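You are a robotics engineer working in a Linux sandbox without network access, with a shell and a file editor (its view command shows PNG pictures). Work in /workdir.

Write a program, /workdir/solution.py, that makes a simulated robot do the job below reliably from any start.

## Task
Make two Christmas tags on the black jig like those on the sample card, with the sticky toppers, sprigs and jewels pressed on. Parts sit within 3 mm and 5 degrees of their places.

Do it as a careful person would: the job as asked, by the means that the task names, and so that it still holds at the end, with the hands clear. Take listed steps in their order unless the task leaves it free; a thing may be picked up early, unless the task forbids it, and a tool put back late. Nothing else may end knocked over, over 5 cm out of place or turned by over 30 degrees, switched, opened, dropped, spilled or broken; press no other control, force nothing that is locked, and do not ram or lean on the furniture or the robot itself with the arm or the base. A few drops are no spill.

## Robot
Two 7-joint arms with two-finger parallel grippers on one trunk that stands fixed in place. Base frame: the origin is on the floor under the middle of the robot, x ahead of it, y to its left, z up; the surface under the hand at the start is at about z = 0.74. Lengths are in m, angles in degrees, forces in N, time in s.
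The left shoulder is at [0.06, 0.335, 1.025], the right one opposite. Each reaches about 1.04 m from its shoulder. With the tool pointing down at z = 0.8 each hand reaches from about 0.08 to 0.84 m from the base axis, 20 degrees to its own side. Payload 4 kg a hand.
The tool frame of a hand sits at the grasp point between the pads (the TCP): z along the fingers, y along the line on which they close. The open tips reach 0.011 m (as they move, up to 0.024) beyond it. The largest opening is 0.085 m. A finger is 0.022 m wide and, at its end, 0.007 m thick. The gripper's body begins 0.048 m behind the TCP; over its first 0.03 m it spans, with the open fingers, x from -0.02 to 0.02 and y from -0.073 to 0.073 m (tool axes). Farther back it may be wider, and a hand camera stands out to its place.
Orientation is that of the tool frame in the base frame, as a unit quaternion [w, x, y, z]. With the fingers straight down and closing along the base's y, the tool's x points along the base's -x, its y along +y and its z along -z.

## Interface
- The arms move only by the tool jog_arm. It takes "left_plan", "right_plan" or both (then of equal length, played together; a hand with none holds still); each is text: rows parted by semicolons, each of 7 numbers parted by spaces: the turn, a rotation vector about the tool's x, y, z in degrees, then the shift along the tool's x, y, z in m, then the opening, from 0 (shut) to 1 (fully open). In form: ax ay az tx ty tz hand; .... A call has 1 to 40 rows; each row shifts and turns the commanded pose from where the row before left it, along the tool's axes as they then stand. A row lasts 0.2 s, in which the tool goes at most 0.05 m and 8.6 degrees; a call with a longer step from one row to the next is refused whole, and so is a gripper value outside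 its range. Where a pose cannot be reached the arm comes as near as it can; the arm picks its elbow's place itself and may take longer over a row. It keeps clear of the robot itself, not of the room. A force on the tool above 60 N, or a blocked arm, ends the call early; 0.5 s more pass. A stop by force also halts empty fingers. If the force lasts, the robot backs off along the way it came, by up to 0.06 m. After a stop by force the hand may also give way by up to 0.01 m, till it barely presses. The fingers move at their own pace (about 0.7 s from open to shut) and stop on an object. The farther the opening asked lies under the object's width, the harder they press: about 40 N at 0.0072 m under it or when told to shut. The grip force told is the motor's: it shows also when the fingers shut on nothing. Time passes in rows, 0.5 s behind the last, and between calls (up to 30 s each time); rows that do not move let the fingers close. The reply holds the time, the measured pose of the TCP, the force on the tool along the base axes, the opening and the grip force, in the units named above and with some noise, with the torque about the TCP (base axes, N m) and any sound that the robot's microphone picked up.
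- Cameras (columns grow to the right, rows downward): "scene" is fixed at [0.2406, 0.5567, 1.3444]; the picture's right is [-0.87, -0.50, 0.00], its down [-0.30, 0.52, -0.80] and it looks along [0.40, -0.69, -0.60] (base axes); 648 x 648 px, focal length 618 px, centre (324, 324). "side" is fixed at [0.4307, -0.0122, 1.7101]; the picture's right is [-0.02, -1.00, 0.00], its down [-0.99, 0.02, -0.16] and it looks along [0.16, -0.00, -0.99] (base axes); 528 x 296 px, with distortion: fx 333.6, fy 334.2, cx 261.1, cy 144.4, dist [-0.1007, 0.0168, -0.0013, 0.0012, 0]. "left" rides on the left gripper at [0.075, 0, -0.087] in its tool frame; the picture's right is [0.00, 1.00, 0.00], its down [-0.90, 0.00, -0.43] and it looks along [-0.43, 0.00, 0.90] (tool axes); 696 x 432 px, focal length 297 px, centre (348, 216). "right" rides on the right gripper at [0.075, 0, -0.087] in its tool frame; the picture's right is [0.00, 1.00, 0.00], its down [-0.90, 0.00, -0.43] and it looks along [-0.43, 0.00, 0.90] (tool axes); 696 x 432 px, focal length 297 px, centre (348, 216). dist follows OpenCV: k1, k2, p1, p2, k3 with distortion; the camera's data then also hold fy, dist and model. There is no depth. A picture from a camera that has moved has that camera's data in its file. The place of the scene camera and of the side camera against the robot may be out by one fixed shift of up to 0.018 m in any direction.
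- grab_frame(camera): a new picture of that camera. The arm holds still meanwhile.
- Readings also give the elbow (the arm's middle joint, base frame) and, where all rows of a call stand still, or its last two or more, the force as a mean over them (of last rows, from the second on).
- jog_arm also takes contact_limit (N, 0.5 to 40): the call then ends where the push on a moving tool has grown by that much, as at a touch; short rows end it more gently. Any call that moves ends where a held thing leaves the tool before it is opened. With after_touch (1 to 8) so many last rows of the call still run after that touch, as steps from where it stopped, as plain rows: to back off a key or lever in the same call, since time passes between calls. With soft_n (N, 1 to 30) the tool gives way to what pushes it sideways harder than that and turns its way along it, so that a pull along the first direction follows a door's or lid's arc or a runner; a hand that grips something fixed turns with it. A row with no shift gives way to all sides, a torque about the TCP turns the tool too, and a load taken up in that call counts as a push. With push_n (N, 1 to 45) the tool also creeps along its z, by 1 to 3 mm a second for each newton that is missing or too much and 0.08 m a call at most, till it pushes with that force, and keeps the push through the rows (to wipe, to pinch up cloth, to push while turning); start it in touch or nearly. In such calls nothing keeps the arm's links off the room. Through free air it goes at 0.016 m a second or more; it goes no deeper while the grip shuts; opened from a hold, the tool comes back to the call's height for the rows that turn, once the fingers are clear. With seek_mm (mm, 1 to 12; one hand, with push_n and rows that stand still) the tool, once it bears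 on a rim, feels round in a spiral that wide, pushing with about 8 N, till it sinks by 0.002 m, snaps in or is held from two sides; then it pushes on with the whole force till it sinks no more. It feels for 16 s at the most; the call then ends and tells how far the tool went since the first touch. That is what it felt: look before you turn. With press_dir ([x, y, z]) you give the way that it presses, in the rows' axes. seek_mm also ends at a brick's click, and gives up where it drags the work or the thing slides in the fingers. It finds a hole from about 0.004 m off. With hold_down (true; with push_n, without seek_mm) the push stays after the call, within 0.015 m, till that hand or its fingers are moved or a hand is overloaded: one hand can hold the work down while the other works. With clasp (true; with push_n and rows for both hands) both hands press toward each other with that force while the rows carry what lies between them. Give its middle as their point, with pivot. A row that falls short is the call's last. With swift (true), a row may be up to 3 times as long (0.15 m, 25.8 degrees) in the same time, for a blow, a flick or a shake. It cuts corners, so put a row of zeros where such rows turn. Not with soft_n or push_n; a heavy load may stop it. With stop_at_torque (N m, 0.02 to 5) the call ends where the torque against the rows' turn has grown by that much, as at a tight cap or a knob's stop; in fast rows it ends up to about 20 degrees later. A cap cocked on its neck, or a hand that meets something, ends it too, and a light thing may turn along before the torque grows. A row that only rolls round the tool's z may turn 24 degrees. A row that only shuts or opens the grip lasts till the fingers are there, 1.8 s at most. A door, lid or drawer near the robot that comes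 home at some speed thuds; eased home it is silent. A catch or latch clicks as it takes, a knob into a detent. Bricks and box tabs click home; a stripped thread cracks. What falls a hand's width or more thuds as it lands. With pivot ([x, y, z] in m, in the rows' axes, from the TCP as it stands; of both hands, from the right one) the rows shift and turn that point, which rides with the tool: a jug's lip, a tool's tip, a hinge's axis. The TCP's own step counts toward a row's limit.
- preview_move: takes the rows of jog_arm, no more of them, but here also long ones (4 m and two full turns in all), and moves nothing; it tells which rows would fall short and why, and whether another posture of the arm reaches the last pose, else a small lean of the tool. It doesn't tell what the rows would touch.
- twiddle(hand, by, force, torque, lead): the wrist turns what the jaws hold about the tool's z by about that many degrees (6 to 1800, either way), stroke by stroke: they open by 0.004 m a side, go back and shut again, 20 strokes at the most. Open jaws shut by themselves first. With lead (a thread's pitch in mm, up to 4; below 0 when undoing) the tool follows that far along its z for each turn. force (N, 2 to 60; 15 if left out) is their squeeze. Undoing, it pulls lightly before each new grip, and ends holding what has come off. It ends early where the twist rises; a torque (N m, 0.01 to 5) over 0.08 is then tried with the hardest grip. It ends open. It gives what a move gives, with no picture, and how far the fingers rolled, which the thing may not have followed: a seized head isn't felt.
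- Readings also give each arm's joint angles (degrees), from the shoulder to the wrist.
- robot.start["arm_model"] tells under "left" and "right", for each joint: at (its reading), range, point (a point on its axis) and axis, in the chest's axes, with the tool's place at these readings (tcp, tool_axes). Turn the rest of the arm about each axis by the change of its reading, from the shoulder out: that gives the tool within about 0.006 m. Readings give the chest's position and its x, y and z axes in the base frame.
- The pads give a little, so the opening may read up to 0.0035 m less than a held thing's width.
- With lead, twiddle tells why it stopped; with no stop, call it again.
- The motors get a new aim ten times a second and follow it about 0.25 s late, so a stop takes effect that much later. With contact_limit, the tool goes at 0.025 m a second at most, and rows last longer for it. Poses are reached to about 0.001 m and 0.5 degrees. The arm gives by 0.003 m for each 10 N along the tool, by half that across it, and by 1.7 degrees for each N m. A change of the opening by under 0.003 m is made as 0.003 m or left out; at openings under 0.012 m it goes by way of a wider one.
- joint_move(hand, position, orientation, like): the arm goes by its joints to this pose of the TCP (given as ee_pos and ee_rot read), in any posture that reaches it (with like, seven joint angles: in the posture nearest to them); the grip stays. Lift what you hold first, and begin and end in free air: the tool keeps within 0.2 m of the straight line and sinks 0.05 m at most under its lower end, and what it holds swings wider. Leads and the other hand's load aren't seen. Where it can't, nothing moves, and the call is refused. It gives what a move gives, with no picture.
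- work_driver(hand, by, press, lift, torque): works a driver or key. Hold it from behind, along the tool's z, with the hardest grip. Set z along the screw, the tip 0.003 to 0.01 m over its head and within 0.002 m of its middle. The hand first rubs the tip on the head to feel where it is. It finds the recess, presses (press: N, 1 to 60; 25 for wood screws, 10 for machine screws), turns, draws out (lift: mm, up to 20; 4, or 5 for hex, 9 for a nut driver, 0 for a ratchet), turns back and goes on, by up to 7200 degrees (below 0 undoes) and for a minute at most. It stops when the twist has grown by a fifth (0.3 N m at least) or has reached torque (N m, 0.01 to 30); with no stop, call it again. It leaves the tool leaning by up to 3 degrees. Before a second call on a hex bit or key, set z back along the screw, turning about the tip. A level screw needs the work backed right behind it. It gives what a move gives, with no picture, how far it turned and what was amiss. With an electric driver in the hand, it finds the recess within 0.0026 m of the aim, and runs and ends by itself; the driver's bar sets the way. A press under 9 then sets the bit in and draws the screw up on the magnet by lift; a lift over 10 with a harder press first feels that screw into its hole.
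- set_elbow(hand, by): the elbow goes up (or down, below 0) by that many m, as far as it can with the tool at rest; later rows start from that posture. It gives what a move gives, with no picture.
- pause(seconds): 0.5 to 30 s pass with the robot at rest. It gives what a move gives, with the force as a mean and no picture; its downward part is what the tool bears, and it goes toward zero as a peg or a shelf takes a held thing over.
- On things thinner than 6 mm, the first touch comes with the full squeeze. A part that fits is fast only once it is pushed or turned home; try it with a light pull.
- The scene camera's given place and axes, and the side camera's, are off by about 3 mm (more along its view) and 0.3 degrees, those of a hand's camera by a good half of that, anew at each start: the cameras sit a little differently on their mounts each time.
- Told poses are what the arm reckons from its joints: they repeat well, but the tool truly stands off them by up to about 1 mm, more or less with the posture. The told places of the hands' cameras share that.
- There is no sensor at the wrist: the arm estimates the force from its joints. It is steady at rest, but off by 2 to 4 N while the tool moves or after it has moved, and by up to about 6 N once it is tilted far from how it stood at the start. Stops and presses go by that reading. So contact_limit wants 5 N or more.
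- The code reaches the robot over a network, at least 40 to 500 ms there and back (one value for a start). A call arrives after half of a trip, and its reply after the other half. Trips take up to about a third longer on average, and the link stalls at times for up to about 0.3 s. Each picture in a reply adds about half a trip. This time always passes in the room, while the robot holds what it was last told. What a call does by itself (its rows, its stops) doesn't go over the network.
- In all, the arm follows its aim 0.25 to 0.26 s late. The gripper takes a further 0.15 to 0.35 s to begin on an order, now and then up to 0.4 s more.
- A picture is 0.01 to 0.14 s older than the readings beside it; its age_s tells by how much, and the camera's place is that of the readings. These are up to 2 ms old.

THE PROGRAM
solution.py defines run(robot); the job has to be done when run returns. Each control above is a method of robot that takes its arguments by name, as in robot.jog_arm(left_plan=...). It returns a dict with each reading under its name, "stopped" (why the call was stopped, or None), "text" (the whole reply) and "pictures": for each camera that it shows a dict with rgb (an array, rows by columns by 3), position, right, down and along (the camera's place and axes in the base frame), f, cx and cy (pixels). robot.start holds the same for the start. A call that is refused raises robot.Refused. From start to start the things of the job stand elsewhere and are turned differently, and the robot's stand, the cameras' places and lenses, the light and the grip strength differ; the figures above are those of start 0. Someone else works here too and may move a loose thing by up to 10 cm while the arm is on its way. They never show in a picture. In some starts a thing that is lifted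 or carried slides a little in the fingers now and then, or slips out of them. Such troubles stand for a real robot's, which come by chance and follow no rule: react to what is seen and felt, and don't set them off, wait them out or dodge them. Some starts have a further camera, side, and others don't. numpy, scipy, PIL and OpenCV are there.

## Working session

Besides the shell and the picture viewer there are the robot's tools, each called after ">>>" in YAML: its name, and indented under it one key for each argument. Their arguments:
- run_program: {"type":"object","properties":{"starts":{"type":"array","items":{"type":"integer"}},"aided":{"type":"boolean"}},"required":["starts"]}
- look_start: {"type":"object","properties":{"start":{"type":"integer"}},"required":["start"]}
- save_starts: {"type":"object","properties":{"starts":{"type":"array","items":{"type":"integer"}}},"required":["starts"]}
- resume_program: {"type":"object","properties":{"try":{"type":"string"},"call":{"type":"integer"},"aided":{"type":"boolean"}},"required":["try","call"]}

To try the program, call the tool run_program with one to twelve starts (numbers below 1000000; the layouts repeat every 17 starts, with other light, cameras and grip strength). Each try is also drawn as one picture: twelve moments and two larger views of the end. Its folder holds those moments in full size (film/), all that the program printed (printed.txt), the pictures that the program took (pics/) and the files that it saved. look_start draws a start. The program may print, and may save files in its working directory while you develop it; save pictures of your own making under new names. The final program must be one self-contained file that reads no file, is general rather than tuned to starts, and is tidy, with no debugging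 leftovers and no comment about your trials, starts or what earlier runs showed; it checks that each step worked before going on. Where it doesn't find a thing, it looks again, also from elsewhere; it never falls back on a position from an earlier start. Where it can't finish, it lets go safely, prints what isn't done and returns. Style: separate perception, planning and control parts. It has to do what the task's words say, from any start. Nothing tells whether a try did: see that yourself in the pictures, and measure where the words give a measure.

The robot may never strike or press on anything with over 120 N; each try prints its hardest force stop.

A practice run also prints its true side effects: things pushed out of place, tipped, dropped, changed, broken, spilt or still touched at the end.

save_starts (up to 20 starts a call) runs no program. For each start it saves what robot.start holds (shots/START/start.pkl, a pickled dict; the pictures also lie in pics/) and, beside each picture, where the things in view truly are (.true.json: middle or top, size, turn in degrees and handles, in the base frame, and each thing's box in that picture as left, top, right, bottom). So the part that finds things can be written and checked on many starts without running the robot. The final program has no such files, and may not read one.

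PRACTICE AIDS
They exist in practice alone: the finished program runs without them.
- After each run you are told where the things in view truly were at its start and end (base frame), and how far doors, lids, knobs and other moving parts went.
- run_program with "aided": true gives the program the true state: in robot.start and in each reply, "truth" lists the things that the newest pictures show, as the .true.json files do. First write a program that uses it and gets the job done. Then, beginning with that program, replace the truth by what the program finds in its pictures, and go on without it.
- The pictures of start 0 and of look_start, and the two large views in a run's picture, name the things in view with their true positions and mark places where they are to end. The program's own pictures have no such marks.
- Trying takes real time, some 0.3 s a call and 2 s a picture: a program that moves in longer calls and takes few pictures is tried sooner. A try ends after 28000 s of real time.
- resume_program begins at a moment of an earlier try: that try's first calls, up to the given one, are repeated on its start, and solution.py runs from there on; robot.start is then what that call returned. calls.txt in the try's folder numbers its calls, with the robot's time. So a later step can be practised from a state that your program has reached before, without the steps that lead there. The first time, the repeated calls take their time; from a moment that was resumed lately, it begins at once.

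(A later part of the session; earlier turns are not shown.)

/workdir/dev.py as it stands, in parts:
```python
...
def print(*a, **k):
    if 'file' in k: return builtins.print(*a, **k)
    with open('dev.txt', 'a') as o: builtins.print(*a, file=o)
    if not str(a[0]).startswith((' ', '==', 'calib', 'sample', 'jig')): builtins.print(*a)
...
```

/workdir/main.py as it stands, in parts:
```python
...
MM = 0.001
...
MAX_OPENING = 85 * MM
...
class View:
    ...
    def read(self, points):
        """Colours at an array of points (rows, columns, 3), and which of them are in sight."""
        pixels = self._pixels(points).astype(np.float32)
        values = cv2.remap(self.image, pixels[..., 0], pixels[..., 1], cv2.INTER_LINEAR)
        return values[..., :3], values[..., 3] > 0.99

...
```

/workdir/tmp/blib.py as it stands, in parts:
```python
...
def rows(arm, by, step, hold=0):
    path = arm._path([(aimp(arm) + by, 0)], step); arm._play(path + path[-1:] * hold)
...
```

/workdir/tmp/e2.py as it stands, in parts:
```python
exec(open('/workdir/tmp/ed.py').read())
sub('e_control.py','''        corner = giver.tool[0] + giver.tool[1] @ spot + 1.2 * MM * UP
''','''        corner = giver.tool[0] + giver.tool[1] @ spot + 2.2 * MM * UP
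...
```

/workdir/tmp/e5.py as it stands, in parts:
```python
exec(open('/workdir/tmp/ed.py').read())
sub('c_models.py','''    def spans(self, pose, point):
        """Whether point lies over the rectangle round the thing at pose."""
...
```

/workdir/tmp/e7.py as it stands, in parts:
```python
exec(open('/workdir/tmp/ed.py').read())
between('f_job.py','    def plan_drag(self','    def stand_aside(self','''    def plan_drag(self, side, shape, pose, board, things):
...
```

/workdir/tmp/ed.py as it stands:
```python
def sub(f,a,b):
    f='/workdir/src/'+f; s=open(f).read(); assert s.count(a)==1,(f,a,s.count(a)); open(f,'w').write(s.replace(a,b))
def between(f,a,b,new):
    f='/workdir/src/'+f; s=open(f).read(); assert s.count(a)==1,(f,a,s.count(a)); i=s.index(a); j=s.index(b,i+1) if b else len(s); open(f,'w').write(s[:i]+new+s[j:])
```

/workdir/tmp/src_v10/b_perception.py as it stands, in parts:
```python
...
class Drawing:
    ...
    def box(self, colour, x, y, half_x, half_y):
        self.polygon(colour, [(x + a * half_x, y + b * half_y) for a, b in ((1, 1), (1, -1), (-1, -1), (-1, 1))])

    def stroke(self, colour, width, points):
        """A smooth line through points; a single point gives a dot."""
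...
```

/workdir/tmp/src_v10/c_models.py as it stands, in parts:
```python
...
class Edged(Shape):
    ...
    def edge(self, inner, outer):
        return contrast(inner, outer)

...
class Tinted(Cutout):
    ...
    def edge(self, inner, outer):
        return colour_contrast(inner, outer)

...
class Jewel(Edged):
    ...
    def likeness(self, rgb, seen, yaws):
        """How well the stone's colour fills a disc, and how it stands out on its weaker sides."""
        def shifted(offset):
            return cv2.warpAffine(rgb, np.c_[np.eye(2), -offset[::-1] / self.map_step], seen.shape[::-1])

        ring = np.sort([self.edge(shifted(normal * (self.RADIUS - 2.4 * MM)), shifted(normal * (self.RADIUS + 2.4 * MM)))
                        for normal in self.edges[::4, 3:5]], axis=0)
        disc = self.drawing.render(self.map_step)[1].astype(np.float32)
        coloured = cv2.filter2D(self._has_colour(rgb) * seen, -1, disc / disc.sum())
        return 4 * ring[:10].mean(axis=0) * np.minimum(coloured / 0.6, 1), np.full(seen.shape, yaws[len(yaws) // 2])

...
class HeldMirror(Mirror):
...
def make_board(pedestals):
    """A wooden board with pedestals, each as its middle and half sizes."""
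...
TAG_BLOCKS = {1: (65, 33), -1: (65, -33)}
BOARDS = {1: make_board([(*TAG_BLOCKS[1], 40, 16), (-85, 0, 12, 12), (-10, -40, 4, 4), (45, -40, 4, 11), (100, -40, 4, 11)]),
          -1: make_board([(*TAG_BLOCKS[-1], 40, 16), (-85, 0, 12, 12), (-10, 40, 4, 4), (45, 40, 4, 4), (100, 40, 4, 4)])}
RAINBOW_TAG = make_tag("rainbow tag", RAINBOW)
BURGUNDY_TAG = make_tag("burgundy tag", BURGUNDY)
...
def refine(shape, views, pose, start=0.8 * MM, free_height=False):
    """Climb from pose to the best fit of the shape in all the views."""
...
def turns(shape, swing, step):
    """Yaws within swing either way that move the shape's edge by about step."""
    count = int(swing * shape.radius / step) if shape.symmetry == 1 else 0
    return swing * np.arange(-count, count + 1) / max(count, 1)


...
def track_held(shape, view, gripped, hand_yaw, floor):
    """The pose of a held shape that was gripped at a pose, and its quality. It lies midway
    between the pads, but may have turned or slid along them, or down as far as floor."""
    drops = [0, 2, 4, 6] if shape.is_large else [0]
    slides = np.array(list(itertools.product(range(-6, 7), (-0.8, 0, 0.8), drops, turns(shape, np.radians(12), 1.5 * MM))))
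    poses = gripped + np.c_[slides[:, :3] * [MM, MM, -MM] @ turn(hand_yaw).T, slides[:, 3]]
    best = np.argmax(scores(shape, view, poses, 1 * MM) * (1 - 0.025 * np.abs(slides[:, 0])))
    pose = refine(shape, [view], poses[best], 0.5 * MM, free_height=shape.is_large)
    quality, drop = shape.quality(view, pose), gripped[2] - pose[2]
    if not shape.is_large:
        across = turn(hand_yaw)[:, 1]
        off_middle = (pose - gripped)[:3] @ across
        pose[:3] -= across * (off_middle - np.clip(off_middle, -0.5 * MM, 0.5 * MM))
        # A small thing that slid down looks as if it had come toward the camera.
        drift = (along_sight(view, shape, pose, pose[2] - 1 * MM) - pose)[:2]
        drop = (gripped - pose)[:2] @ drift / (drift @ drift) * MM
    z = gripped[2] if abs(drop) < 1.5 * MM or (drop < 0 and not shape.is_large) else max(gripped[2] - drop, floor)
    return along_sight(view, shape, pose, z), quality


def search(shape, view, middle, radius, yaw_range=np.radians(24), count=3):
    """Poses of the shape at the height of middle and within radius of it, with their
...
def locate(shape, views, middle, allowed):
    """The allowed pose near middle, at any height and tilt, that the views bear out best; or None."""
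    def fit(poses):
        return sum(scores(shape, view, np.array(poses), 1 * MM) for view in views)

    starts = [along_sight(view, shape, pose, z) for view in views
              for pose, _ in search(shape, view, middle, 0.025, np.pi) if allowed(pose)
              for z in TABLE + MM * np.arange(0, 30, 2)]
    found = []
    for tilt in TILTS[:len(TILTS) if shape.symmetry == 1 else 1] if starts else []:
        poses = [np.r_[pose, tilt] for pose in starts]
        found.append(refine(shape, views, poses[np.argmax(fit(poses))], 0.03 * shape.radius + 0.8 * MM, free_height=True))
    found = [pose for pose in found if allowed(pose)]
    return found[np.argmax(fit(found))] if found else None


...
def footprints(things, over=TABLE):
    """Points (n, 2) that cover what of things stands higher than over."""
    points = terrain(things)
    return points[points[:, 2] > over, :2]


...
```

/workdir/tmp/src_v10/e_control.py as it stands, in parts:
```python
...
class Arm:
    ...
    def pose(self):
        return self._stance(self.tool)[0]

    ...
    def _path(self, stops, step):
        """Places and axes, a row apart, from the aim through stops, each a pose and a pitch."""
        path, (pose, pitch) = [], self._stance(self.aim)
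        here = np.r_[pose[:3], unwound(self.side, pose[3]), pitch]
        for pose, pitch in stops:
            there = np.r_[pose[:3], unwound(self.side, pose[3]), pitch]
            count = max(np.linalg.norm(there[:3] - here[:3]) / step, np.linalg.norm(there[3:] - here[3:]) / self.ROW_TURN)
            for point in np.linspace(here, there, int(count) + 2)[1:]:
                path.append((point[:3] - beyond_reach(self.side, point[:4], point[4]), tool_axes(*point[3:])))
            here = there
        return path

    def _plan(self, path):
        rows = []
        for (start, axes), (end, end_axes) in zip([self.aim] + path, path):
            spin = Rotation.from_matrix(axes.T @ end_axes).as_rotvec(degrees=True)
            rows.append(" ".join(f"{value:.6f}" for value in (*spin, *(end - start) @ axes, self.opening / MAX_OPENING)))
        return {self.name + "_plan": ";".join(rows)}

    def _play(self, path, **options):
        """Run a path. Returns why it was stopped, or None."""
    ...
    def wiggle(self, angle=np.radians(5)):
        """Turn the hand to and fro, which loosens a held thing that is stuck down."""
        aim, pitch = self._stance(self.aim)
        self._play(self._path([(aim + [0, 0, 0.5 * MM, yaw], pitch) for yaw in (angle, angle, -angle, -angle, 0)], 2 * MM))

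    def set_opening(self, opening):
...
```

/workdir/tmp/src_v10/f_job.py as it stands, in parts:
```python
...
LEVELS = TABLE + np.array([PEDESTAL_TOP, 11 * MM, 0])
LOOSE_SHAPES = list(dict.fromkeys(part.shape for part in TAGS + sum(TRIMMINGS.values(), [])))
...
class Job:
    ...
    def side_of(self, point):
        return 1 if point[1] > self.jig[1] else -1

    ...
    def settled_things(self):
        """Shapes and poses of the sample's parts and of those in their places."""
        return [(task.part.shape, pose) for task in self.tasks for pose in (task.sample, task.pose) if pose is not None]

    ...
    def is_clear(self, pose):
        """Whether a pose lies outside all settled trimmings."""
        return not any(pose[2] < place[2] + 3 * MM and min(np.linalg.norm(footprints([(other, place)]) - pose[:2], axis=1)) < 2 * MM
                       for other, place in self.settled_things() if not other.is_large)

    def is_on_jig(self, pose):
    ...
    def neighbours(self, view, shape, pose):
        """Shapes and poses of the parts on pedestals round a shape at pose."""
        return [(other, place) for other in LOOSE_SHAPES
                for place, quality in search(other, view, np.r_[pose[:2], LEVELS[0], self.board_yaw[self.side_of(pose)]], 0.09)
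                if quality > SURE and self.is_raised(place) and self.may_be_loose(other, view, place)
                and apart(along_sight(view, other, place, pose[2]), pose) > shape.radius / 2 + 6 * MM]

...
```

```bash
cd /workdir && sed -n 301,600p src/f_job.py
```

```text
        elif not is_level(pose) and 0 < x < PAST_THE_JIG - 10 * MM:  # a guide pin bars the other way
            shifts = [(PAST_THE_JIG - x, 0)]
        else:
            shifts = [(BARE_SPOT[0] - x, 0), (0, -0.3 * y)]
        touch = plan_press(shape, side, pose[:4], footprints(things, pose[2] + shape.height))
        legs = [np.r_[turn(self.jig[3]) @ [*shift, 0], 0] for shift in shifts]
        return touch and Drag(touch, 0, start=pose[:4], legs=legs)

    def stand_aside(self, arm, plan, pose):
        """Go to where the part is seen from another angle than from right over it."""
        tcp = compose(np.r_[pose[:2], LEVELS[0] + 0.042, pose[3] + plan.spin], plan.grip.pose)
        ways = [compose(tcp, [0, dy, 0, 0]) for dy in (-0.055, 0.055)]
        arm.travel(min(ways, key=lambda way: apart(way, SHOULDER * [1, arm.side, 1])), MAX_OPENING)

    def hover(self, arm, plan, pose):
        """Bring the opened fingers over a part, clear of anything on a pedestal."""
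        tcp = compose(np.r_[pose[:2], LEVELS[0] + 0.02 + plan.grip.depth, pose[3] + plan.spin], plan.grip.pose)
        arm.opening = min(plan.grip.width + 2 * plan.gap, MAX_OPENING)
        if apart(tcp, arm.pose) > 5 * MM or abs(wrap(tcp[3] - arm.pose[3])) > np.radians(10):
            arm.move(*arm.route(tcp, plan.grip.pitch, tcp[2] + 0.02))
        else:
            arm.move((tcp, plan.grip.pitch))

    # ---- Handling a part ----

    def find(self, task):
        """An arm that has seen the part from close by, the part's pose, and a plan for it."""
        for arm, view, guess in self.sightings(task):
            undisturbed = task.left_at is None and self.is_raised(guess)
            found = (undisturbed and self.approach(arm, task, view, guess)) or self.examine(arm, task, guess)
            if found:
                return arm, *found
        task.failures += 2
        raise Trouble("it was not found within reach")

    def seize(self, arm, task, pose, plan):
        """Grip the part that lies at pose. The plan's grip becomes the grip as it came to be."""
        grip, rescue = plan.grip, isinstance(plan, Rescue)
        raised = self.is_raised(pose) and not rescue
        if raised and task.part.shape.symmetry == 1 and task.left_at is None:
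            self.board_yaw[arm.side] = pose[3]
        self.hover(arm, plan, pose)
        task.left_at = pose = pose + [0, 0, 0, plan.spin]
        tcp = compose(pose, grip.pose)
        clear = max(pose[2] + task.part.shape.height, TABLE + PAD_TOP) + (10 if rescue else 5) * MM
        arm.feel_down(clear + tip_drop(grip.width, grip.pitch), step=4 * MM)
        arm.settle(np.r_[tcp[:2], arm.pose[2], tcp[3]], 0.6 * MM)
        if raised:
            stopped = arm.feel_down(tcp[2], step=2 * MM)
            excess = (arm.pose[2] - tcp[2]) * stopped
        else:
            stopped = arm.feel_down(tcp[2] - OVERSHOOT)
            excess = arm.tip_height - pose[2] - rescue * grip.clearance
            if stopped and excess > -2.5 * MM and not rescue:
                pose[2], tcp[2] = pose[2] + excess, tcp[2] + excess
        task.snags += (finger_middles(arm.pose, arm.width),)
        if excess > 2.2 * MM:
            raise Trouble("the fingers met something on the way down")
        if raised or (task.base and not rescue):
            arm.settle(tcp, 0.5 * MM)
        if not arm.grasp(grip.width, 6 * MM * rescue):
            raise Trouble("the fingers did not close on it")
        task.snags, grip.pose = (), relative(pose, arm.pose)
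        if task.base and self.is_on_jig(pose) and pose[2] > TABLE + PAD_TOP:
            arm.wiggle()

    def sight_in_hand(self, arm, task, grip):
        """The grip as it is seen to be now; as it was made, if the part can't be made out.
        Notes where the tag under the part lies."""
        view, gripped = arm.look(), compose(arm.pose, inverse(grip.pose))
        if task.base:
            self.sight_tag(task.base, view)
        floor = min(self.target(task)[2], gripped[2])
        pose, quality = track_held(task.part.shape.in_hand, view, gripped, arm.pose[3], floor)
        return Grip(relative(pose, arm.pose), grip.pitch, grip.width) if quality > LIKELY else grip

    def lay(self, arm, task, plan):
        """Carry the held part to its place, line it up by sight and lower it till it touches."""
        stand_off = plan.grip.depth if task.base else 0  # beside a pad there is room for the fingertips
        above = compose(compose(self.target(task), plan.offset), plan.grip.pose) + [0, 0, stand_off + 11 * MM, 0]
        carry = CARRY_HEIGHT + plan.grip.depth + plan.grip.pose[2]
        arm.move(*arm.route(above, plan.grip.pitch, carry), step=0.02)
        grip = self.sight_in_hand(arm, task, plan.grip)
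        for nudge in NUDGES:
            offset = plan.offset + np.r_[turn(grip.pose[3]) @ [*nudge, 0], 0]
            tcp = compose(compose(self.target(task), offset), grip.pose) + [0, 0, stand_off, 0]
            arm.settle(tcp + [0, 0, 8.5 * MM, 0])
            if task.base and not arm.feel_down(tcp[2] + 3 * MM, step=2 * MM):
                arm.settle(np.r_[tcp[:2], arm.pose[2], tcp[3]])
            arm.feel_down(tcp[2] - OVERSHOOT)
            grip = self.sight_in_hand(arm, task, plan.grip)
            error = relative(compose(self.target(task), offset), compose(arm.pose, inverse(grip.pose)))
            if error[2] < stand_off + 2 * MM:
                if task.base and misfit(error) > 0.6:
                    tcp = compose(compose(self.target(task), offset), grip.pose)
                    arm.settle(np.r_[tcp[:2], arm.pose[2], tcp[3]])
                return
            arm.rise_to(tcp[2] + 8.5 * MM)
        raise Trouble("it would not go down in its place")

    def unsettle(self, tag):
        """Note that the trimmings on this tag may be knocked loose and want pressing again."""
        for task in self.tasks:
            if task.base is tag:
                task.pressed = False

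    def set_straight(self, arm, task, plan):
        """Put a fallen part that is held down on its spot. To turn it over, it changes hands."""
        arm.rest_place, task.left_at = (compose(plan.spot, plan.grip.pose), plan.grip.pitch), plan.spot
        if plan.turn_over:
            giver, arm = arm, self.arms[-arm.side]
            arm.take_over(giver, *cross_grip(task.part.shape.back, plan.grip), plan.spot[:3])
        arm.put_down()

    def drag(self, arm, plan):
        self.hover(arm, plan, plan.start)
        arm.feel_down(compose(plan.start, plan.grip.pose)[2] - OVERSHOOT, step=2 * MM)
        arm.bear_down(arm.pose[2], 4)
        for leg in plan.legs:
            if arm.shift(leg, 4 * MM, force=15):
                break
        arm.ease_off(0.01)

    def put_on(self, task):
        arm, pose, plan = self.find(task)
        self.unsettle(task.base or task)
        if isinstance(plan, Drag):
            task.left_at, task.snags = pose + sum(plan.legs), ()
            self.drag(arm, plan)
            raise Trouble("room had to be made round it first")
        self.seize(arm, task, pose, plan)
        if isinstance(plan, Rescue):
            self.set_straight(arm, task, plan)
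            raise Trouble("it had to be set straight first")
        self.lay(arm, task, plan)
        arm.release()
        task.left_at = arm.pose

    def stays_behind(self, arm, shape, pose, dab=0.0):
        """Lift the fingers off a part that they bear on. Returns whether it is still where it lay."""
        loaded = arm.look()
        arm.ease_off(4.5 * MM, dab)
        if share_followed(shape, pose, loaded, arm.look()) > 0.4:
            return False
        arm.rise_to(arm.pose[2] + 0.03)
        return track(shape, arm.look(), pose)[1] > LIKELY

    def peel_off(self, arm, shape, pose, touch):
        """Free the fingers from a part that they have lifted: put it back, then rock them on its top."""
        tcp = compose(pose, touch.pose)
        top = tcp + [0, 0, shape.height - touch.clearance, 0]
        if arm.width > touch.width + 1 * MM:
            arm.move((tcp, touch.pitch), step=4 * MM)
            arm.set_opening(arm.width + 2 * RELEASE_GAP)
        for angle in ROCKS:
            arm.move((top + [0, 0, 1.5 * MM, 0], touch.pitch), step=4 * MM)
            arm.set_opening(0)
            arm.bear_down(top[2], 7 + 8 * abs(angle))
            arm.rock(angle, min(shape.radius / 2, FINGER_HALF_WIDTH))
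            if self.stays_behind(arm, shape, pose):
                return
        arm.wiggle()

    def press_on(self, task):
        """Press a laid trimming onto its tag from above, and see to it that it stays behind."""
        shape, arm = task.part.shape, self.arm(self.side_of(task.base.pose))
        touch = plan_press(shape, arm.side, task.pose, self.obstacles(task))
        if touch is None:
            raise Trouble("it is out of reach")
        overview = compose(task.pose, touch.pose) + [0, 0, 0.035, 0]
        arm.rise_to(overview[2])
        arm.set_opening(0)  # a narrow opening comes out truest from shut
        arm.opening = touch.width
        arm.move(*arm.route(overview, touch.pitch, overview[2]))
        pose, quality = track(shape, arm.look(), task.pose)
        if quality < LIKELY:
            raise Trouble("it is not seen where it was laid")
        tcp = compose(pose, touch.pose)
        arm.move((tcp + [0, 0, 4.5 * MM, 0], touch.pitch), step=0.01)
        arm.settle(tcp + [0, 0, 2.5 * MM, 0], 0.5 * MM)
        arm.bear_down(tcp[2], PRESS_FORCE)
        if not self.stays_behind(arm, shape, pose, DAB):
            self.unsettle(task.base)
            self.peel_off(arm, shape, pose, touch)
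            raise Trouble("it clung to the fingers")

    # ---- Checking ----

    def place_views(self, task):
        """Yield views of a task's place from different sides."""
        tag = task.base or task
        middle, arm = (self.target(tag) + self.target(task)) / 2, self.arm(self.side_of(self.target(tag)))
        for dy, yaw in ((0, 0), (0, np.pi / 2), (0.03, 0), (0, np.pi)):
            yield arm.look_from(np.r_[middle[:2] + [0.03 * np.cos(yaw), dy], TABLE + 0.085, arm.side * yaw])

    def sight_tag(self, tag, view):
        """Whether a tag is seen lying flat between its pins. If so, notes where it lies."""
        shape, target = tag.part.shape, self.target(tag)
        pose, quality = track(shape, view, target, reach=3 * MM, swing=np.radians(3))
        free = refine(shape, [view], pose, 0.4 * MM, free_height=True)
        seated = quality > SURE and free[2] < target[2] + 1.9 * MM and misfit(relative(target, pose)) < 0.7
        if seated:
            tag.pose = pose
        return seated

    def inspect(self, task):
        """Look whether the part and its tag are in their places, and note it."""
        tag, errors, tag_seen = task.base or task, [], False
        for view in self.place_views(task):
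            if not self.sight_tag(tag, view):
                continue
            tag_seen = True
            if task is tag:
                break
            pose, quality = track(task.part.shape, view, self.target(task))
            if quality > SURE:
                errors.append(relative(self.target(task), pose))
                if len(errors) > 1 or misfit(errors[0]) < 0.5:
                    break
        tag.laid = tag_seen
        if not tag_seen:
            tag.pose = None
        elif task.base:
            error = np.mean(errors, axis=0) if errors else None
            task.laid = bool(errors) and misfit(error) < (0.7 if task.failures < 3 and not task.laid else 0.85)
            task.pose = compose(self.target(task), error) if task.laid else None
        return tag.laid and task.laid

    # ---- The whole ----

    def advance(self, task):
        """Take a task one step on, and check that step: lay the part, or else press it on."""
        if task.failures and self.inspect(task) and task.done:
            return
        if task.base and not task.base.laid:
            raise Trouble("its tag is not on the pins")
        if task.laid:
            self.press_on(task)
            task.pressed = True
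        else:
            self.put_on(task)
        if not self.inspect(task):
            raise Trouble("it is not in its place")

    def let_go(self, task):
        """Put back what a hand still holds, and lift the hands clear."""
        for arm in self.arms.values():
            if arm.held_width is not None:
                with suppress(Trouble, self.robot.Refused):
                    if arm.holding():
                        arm.put_down()
                task.left_at = arm.pose
                arm.release()
            with suppress(Trouble):
                arm.rise_to(arm.CLEAR_HEIGHT)

    def next_task(self):
        """Lay the parts in the leaflet's order, then press them on, tag by tag and the jewels first."""
        waiting = [task for task in self.tasks
                   if not task.done and task.failures < TRIES and (task.base is None or task.base.laid)]
        to_lay = sorted((task for task in waiting if not task.laid), key=lambda task: task.part.step)
        return next(iter(to_lay + waiting[::-1]), None)

    def work(self):
        self.prepare()
        for task in iter(self.next_task, None):
            try:
                self.advance(task)
            except (Trouble, self.robot.Refused) as trouble:
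                print(f"{task}: {trouble}")
                task.failures += 1
                self.let_go(task)
        for arm in self.arms.values():
            arm.park()

    def run(self):
        try:
            self.work()
        except (Trouble, self.robot.Refused) as trouble:
            print(f"Stopped: {trouble}")
        missing = [str(task) for task in self.tasks if not task.done]
        if sum(task.base is None for task in self.tasks) < len(TAGS):
            print("Not done: both tags")
        else:
            print("Not done: " + ", ".join(missing) if missing else "Both tags are made.")


def run(robot):
    Job(robot).run()
```

```bash
cd /workdir && cat tmp/ed.py && cat > tmp/tidy1.py <<'EOF'
exec(open('/workdir/tmp/ed.py').read())
sub('c_models.py', '''        ring = np.sort([self.edge(shifted(normal * (self.RADIUS - 2.4 * MM)), shifted(normal * (self.RADIUS + 2.4 * MM)))
                        for normal in self.edges[::4, 3:5]], axis=0)
''', '''        inner, outer = self.RADIUS - 2.4 * MM, self.RADIUS + 2.4 * MM
        ring = np.sort([self.edge(shifted(normal * inner), shifted(normal * outer))
                        for normal in self.edges[::4, 3:5]], axis=0)
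''')
sub('c_models.py', '''BOARDS = {1: make_board([(*TAG_BLOCKS[1], 40, 16), (-85, 0, 12, 12), (-10, -40, 4, 4), (45, -40, 4, 11), (100, -40, 4, 11)]),
          -1: make_board([(*TAG_BLOCKS[-1], 40, 16), (-85, 0, 12, 12), (-10, 40, 4, 4), (45, 40, 4, 4), (100, 40, 4, 4)])}
''', '''PEDESTALS = {1: [(-85, 0, 12, 12), (-10, -40, 4, 4), (45, -40, 4, 11), (100, -40, 4, 11)],
             -1: [(-85, 0, 12, 12), (-10, 40, 4, 4), (45, 40, 4, 4), (100, 40, 4, 4)]}
BOARDS = {side: make_board([(*TAG_BLOCKS[side], 40, 16), *PEDESTALS[side]]) for side in (1, -1)}
''')
sub('c_models.py', '''    slides = np.array(list(itertools.product(range(-6, 7), (-0.8, 0, 0.8), drops, turns(shape, np.radians(12), 1.5 * MM))))
''', '''    yaws = turns(shape, np.radians(12), 1.5 * MM)
    slides = np.array(list(itertools.product(range(-6, 7), (-0.8, 0, 0.8), drops, yaws)))
''')
sub('c_models.py', '''        found.append(refine(shape, views, poses[np.argmax(fit(poses))], 0.03 * shape.radius + 0.8 * MM, free_height=True))
''', '''        start = poses[np.argmax(fit(poses))]
        found.append(refine(shape, views, start, 0.03 * shape.radius + 0.8 * MM, free_height=True))
''')
sub('e_control.py', '''            count = max(np.linalg.norm(there[:3] - here[:3]) / step, np.linalg.norm(there[3:] - here[3:]) / self.ROW_TURN)
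''', '''            way = there - here
            count = max(np.linalg.norm(way[:3]) / step, np.linalg.norm(way[3:]) / self.ROW_TURN)
''')
sub('e_control.py', '''            rows.append(" ".join(f"{value:.6f}" for value in (*spin, *(end - start) @ axes, self.opening / MAX_OPENING)))
''', '''            row = *spin, *(end - start) @ axes, self.opening / MAX_OPENING
            rows.append(" ".join(f"{value:.6f}" for value in row))
''')
sub('e_control.py', '''        self._play(self._path([(aim + [0, 0, 0.5 * MM, yaw], pitch) for yaw in (angle, angle, -angle, -angle, 0)], 2 * MM))
''', '''        stops = [(aim + [0, 0, 0.5 * MM, yaw], pitch) for yaw in (angle, angle, -angle, -angle, 0)]
        self._play(self._path(stops, 2 * MM))
''')
sub('f_job.py', '''        return not any(pose[2] < place[2] + 3 * MM and min(np.linalg.norm(footprints([(other, place)]) - pose[:2], axis=1)) < 2 * MM
                       for other, place in self.settled_things() if not other.is_large)
''', '''        trimmings = [(other, place) for other, place in self.settled_things()
                     if not other.is_large and pose[2] < place[2] + 3 * MM]
        return bool(np.all(np.linalg.norm(footprints(trimmings) - pose[:2], axis=1) >= 2 * MM))
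''')
sub('f_job.py', '''        return [(other, place) for other in LOOSE_SHAPES
                for place, quality in search(other, view, np.r_[pose[:2], LEVELS[0], self.board_yaw[self.side_of(pose)]], 0.09)
''', '''        middle = np.r_[pose[:2], LEVELS[0], self.board_yaw[self.side_of(pose)]]
        return [(other, place) for other in LOOSE_SHAPES for place, quality in search(other, view, middle, 0.09)
''')
EOF
./py tmp/tidy1.py; awk 'length>120 {print FILENAME": "FNR": "length}' src/*.py; ./build.sh; cat > tmp/unused.py <<'EOF'
import ast,re,collections
s=open('/workdir/main.py').read()
t=ast.parse(s)
names=collections.Counter(re.findall(r'[A-Za-z_]\w*',s))
for n in ast.walk(t):
    if isinstance(n,(ast.FunctionDef,ast.ClassDef)) and names[n.name]<2: print('unused def',n.name)
    if isinstance(n,ast.Assign):
        for tg in n.targets:
            for x in ast.walk(tg):
                if isinstance(x,ast.Name) and names[x.id]<2: print('unused var',x.id)
                if isinstance(x,ast.Attribute) and names[x.attr]<2: print('unused attr',x.attr)
EOF
./py tmp/unused.py; python3 -m pyflakes main.py 2>&1 | head; cat dev.py | head -120
```

```text
def sub(f,a,b):
    f='/workdir/src/'+f; s=open(f).read(); assert s.count(a)==1,(f,a,s.count(a)); open(f,'w').write(s.replace(a,b))
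def between(f,a,b,new):
    f='/workdir/src/'+f; s=open(f).read(); assert s.count(a)==1,(f,a,s.count(a)); i=s.index(a); j=s.index(b,i+1) if b else len(s); open(f,'w').write(s[:i]+new+s[j:])
unused def box
unused def __str__
python3.13: No module named pyflakes


# ======== development logging (not part of the final program) ========
import pickle, builtins, time as _time
def print(*a, **k):
    if 'file' in k: return builtins.print(*a, **k)
    with open('dev.txt', 'a') as o: builtins.print(*a, file=o)
    if not str(a[0]).startswith((' ', '==', 'calib', 'sample', 'jig')): builtins.print(*a)
def _f(p): return None if p is None else '(%.1f %.1f %.1f %.1f)' % (*(np.array(p[:3]) * 1e3), np.degrees(wrap(p[3])))
_STATE = {'n': 0, 'truth': None, 'tag': '', 'calls': 0, 'arms': {}}
_NAMES = {'berry sprig': 'berry', 'fir sprig': 'fir sprig', 'white topper': 'white joy', 'gold topper': 'gold joy', 'silver jewel': 'silver jewel', 'gold jewel': 'gold jewel', 'rainbow tag': 'thick rainbow', 'burgundy tag': 'thick burgundy'}
def _true(shape, pose):
    c = [t for t in _STATE['truth'] or [] if _NAMES.get(shape.name, '#') in t['name']]
    return min(c, key=lambda t: apart(t['centre'], pose)) if c else None
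def _truth(shape, pose):
    t = _true(shape, pose)
    return 'TRUE %d %d z%d yaw %d tilt %s' % (round(t['centre'][0]*1e3), round(t['centre'][1]*1e3), round(t['foot_top_z'][0]*1e3), t['yaw'] + 90, t['tilt']) if t else ''
class _Robot:
    def __init__(s, r): s._r = r; s.start = r.start; s.Refused = r.Refused
    def __getattr__(s, k):
        f = getattr(s._r, k)
        def g(**a):
            r = f(**a)
            _STATE['calls'] += 1
            h = 'left' if 'left_plan' in a or a.get('hand') == 'left' else 'right'
            if k in ('jog_arm', 'joint_move'):
                rows = a.get(h + '_plan', '').split(';')
                tot = np.array([[float(x) for x in row.split()] for row in rows]).sum(0)[3:6] * 1e3 if k == 'jog_arm' else np.zeros(3)
                with open('log.txt', 'a') as o: print(_STATE['calls'], r['clock'], h, len(rows), 'G' if 'contact_limit' in a else '-', tot.round(1).tolist(), r[h + '_ee_pos'], 'F', r[h + '_wrist_force'], 'w', r[h + '_grip_width'], r[h + '_grip_force'], (r['stopped'] or '')[:90], file=o)
            if k == 'grab_frame': _STATE['truth'] = r.get('truth')
            elif k == 'preview_move':
                if 'fall short' in r['text']: print('      preview:', r['text'][:160].replace('\n', ' '))
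            elif r.get('stopped') and 'as much as was asked' not in r['stopped']: print('      STOP call %d t=%s' % (_STATE['calls'], r['clock']), r[h + '_ee_pos'], r['stopped'][:100])
            return r
        return g
def _wrap(cls, name, after):
    f = getattr(cls, name)
    def g(self, *a, **k):
        r = f(self, *a, **k); after(self, r, *a, **k); return r
    setattr(cls, name, g)
def _look2(self):
    picture = dict(self.robot.grab_frame(camera=self.name)["pictures"][self.name])
    picture["position"] = np.array(picture["position"]) - self.height_error * UP
    import inspect as _i
    who = [f.function for f in _i.stack()[1:5] if f.function not in ('look_from', '<listcomp>')][0]
    _STATE['n'] += 1
    small = dict(picture); small['rgb'] = cv2.imencode('.png', picture['rgb'])[1]
    pickle.dump(dict(picture=small, tool=self.tool, width=self.width, mount=self.mount_error, gains=self.gains, truth=_STATE['truth'], who=who, task=_STATE['tag'], side=self.side, call=_STATE['calls']), open('v%03d_%s.pkl' % (_STATE['n'], who), 'wb'))
    return View(picture, self.tool, self.width, self.mount_error, self.gains)
Arm.look = _look2
_wrap(Job, 'find_fixture', lambda s, r, sh, sp: print(sh.name, _f(r)))
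_wrap(Job, 'calibrate', lambda s, r, a: print('calib', a.name, 'h %.1f' % (a.height_error * 1e3), 'mount', (a.mount_error * 1e3).round(1), 'gains', a.gains.round(2), 'jig', _f(s.jig), 't', a.reading['clock']))
_wrap(Job, 'read_sample', lambda s, r, t: print('sample v%d' % _STATE['n'], ' '.join('%s(%.1f %.1f %.1f)' % (k.part.shape.name[:6], *k.place[:2] * 1e3, np.degrees(k.place[3])) for k in s.tasks if k.base and k.base.part is t)))
_wrap(Job, 'approach', lambda s, r, a, t, v, g: print('   approach v%d' % _STATE['n'], _f(g), '->', r and '%s grip %s pitch %.0f spin %.0f off %.1f gap %.1f' % (_f(r[0]), _f(r[1].grip.pose), np.degrees(r[1].grip.pitch), np.degrees(r[1].spin), np.hypot(*r[1].offset[:2]) * 1e3, r[1].gap * 1e3), _truth(t.part.shape, g)))
_wrap(Arm, 'grasp', lambda s, r, w, l=0: print('   grasp', r, 'call', _STATE['calls'], 'want %.1f got %.1f force %s' % (w * 1e3, s.width * 1e3, s.reading[s.name + '_grip_force']), 'at', _f(s.pose)))
_wrap(Job, 'examine', lambda s, r, a, t, g: print('   examine v%d' % _STATE['n'], _f(g), '->', r and '%s %s grip %s pitch %.0f clear %.1f w %.1f gap %.1f %s' % (type(r[1]).__name__, _f(r[0]), _f(r[1].grip.pose), np.degrees(r[1].grip.pitch), r[1].grip.clearance * 1e3, r[1].grip.width * 1e3, r[1].gap * 1e3, 'FLIP' * bool(getattr(r[1], 'turn_over', 0)))))
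_loc = locate
def locate(shape, views, middle, allowed):
    p = _loc(shape, views, middle, allowed)
    print('      locate v%d' % _STATE['n'], type(shape).__name__, p is not None and '%s tilt %.0f %.0f q %s side %s' % (_f(p), *np.degrees(p[4:]), ' '.join('%.2f' % shape.quality(v, p) for v in views), shape.shows_this_side(views, p)), _truth(shape, middle))
    return p
_VAR = {}
_bd = Arm.bear_down
def _bd2(self, z, force):
    f0, c0 = np.array(self.reading[self.name + '_wrist_force']), _STATE['calls']; _bd(self, z, force)
    print('   press F', (np.array(self.reading[self.name + '_wrist_force']) - f0).round(1), 'calls', _STATE['calls'] - c0, 'dz %.1f' % ((self.pose[2] - z) * 1e3), _f(self.pose), 'pitch %.0f w %.1f' % (np.degrees(self.pitch), self.width * 1e3), 'call', _STATE['calls'])
Arm.bear_down = _bd2
_sf = share_followed
def share_followed(shape, pose, a, b):
    r = _sf(shape, pose, a, b); t = _true(shape, pose)
    stuck = t and (t['foot_top_z'][0] > .7595 or t['tilt'] > 2)
    print(('%s CLING' % shape.name if r >= .4 or stuck else '   ') + ' followed v%d %.2f' % (_STATE['n'], r), _truth(shape, pose))
    return r
_wrap(Job, 'seize', lambda s, r, a, t, p, plan: print('   seized clear %.1f pitch %.0f' % (plan.grip.clearance * 1e3, np.degrees(plan.grip.pitch))))
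_wrap(Job, 'inspect', lambda s, r, t: print('   inspect', r, 'call', _STATE['calls']) if not r else None)
_track, _tri, _held = track, triangulate, track_held
def track(shape, view, guess, **k):
    p, q = _track(shape, view, guess, **k)
    extra = ' freez %.1f' % ((refine(shape, [view], p, 0.4 * MM, free_height=True)[2] - p[2]) * 1e3) if isinstance(shape, Tinted) else ''
    print('      track v%d' % _STATE['n'], shape.name, 'rel', _f(relative(guess, p)), 'abs', _f(p), 'q %.2f' % q + extra, _truth(shape, p))
    return p, q
def track_held(shape, view, gripped, yaw, floor):
    p, q = _held(shape, view, gripped, yaw, floor)
    print('      held v%d' % _STATE['n'], 'slide', _f(relative(np.r_[gripped[:3], yaw], p + [0, 0, 0, yaw - gripped[3]])), 'abs', _f(p), 'q %.2f' % q, _truth(shape, p))
    return p, q
def triangulate(shape, s):
    p = _tri(shape, s); print('      tri', _f(p), 'q', ['%.2f' % shape.quality(v, p) for v, _ in s]); return p
_feel = Arm.feel_down
def _feel2(self, z, **k):
    r = _feel(self, z, **k)
    if r: print('      touch (to %.1f)' % (z * 1e3), _f(self.pose), self.reading[self.name + '_wrist_force'])
    return r
Arm.feel_down = _feel2
_co = Job.advance
def _co2(self, task):
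    _STATE['tag'] = str(task); print('==', task, 'PRESS' if task.laid else 'LAY', task.failures, _f(self.target(task)), 't', max(a.reading['clock'] for a in self.arms.values()), 'cpu %.0f' % _time.process_time(), 'call', _STATE['calls']); _co(self, task)
Job.advance = _co2
def run(robot):
    job = Job(_Robot(robot)); job.run()
    pickle.dump([(str(t), t.place, t.pose) for t in job.tasks], open('tasks.pkl', 'wb'))
    print('END t', max(a.reading['clock'] for a in job.arms.values()), 'cpu %.0f' % _time.process_time(), 'call', _STATE['calls'])
    if robot.start.get('truth') is not None: final_check(job)
def final_check(job):
    """Measure the placed parts against the sample's true layout, then stand each tag on edge."""
    robot, arms = job.robot._r, job.arms
    SAMPLE = {'gold joy': [(-4.2, .3, -1.2)], 'gold jewel': [(31.2, 14.1, 0), (-29, -17.2, 0), (-40.9, 6.1, 0)], 'white joy': [(-4.2, 0, 0)], 'berry': [(-40.8, 8.3, 0)], 'fir sprig': [(30.7, 3.2, 8.2)], 'silver jewel': [(-30.8, -18, 0)]}
    Arm.feel_down = _feel
    for task in job.tasks:
        if task.base or not task.done: continue
        side = job.side_of(task.pose); arm = job.arm(side); pose = task.pose
        def state():
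            ts = robot.grab_frame(camera=arm.name)['truth']
            tag = min((t for t in ts if 'thick' in t['name']), key=lambda t: np.linalg.norm(np.array(t['centre']) - arm.tool[0]))
            return tag, [t for t in ts if any(k in t['name'] for k in SAMPLE) and np.linalg.norm(np.array(t['centre']) - tag['centre']) < .05]
        tcp = np.r_[pose[:2], .756 - .005 + tip_reach(.058), pose[3]]
        arm.travel(tcp + [0, 0, .04, 0], .066); tag, before = state()
        tp = lambda t: np.r_[t['centre'], np.radians(t['yaw'] + 90)]
        out = []
        for t in before:
            r = relative(tp(tag), tp(t)); key = [k for k in SAMPLE if k in t['name']][0]
```

```bash
cd /workdir && cat > tmp/tidy2.py <<'EOF'
exec(open('/workdir/tmp/ed.py').read())
between('b_perception.py', '    def box(self, colour, x, y', '    def stroke(', '')
EOF
./py tmp/tidy2.py; grep -n "\.box(" src/*.py; ./build.sh dev.py; ./py -c "import solution"; sed -n 120,150p dev.py
```

```text
            r = relative(tp(tag), tp(t)); key = [k for k in SAMPLE if k in t['name']][0]
            w = min(SAMPLE[key], key=lambda w: apart(w, r * 1e3))
            out.append('%s %.1f%s%s' % (key[:6], apart(w, r * 1e3), '' if 'jewel' in key else '/%.0f' % (np.degrees(r[3]) - w[2]), ' TILT%d' % t['tilt'] if t['tilt'] > 1 else ''))
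        print('FINAL', tag['name'], 'z', tag['foot_top_z'], ', '.join(out))
        arm.feel_down(tcp[2], step=.003); arm.settle(tcp, .0007); arm.grasp(.058)
        local = lambda t: (np.array(t['centre']) - arm.tool[0]) @ arm.tool[1]
        mine = [k for k in job.tasks if k.base is task and k.pose is not None]
        was = [local(min(before, key=lambda t: apart(t['centre'], k.pose))) - local(tag) for k in mine]
        try:
            arm.move((tcp + [0, 0, .02, 0], 0), step=.004)
            arm.move((np.array([.55, side * .2, .95, 0]), 0), step=.02)
            arm.move((np.array([.62, side * .2, .95, 0]), np.radians(80)), step=.02)
            arm.reading = robot.pause(seconds=1); tag, after = state()
            print('BONDS tilt', tag['tilt'], ', '.join('%s %s' % (k.part.shape.name[:6], 'ok' if any(np.linalg.norm(local(t) - local(tag) - w) < .004 for t in after) else 'LOST') for k, w in zip(mine, was)))
            arm.move((np.array([.55, side * .2, .95, 0]), 0), step=.02)
            arm.move((np.array([.40, side * .15, .80, 0]), 0), step=.02); arm.feel_down(.75, step=.002); arm.release()
        except Trouble as e: print('BONDS test broke off:', e); arm.release()
        arm.park()
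```

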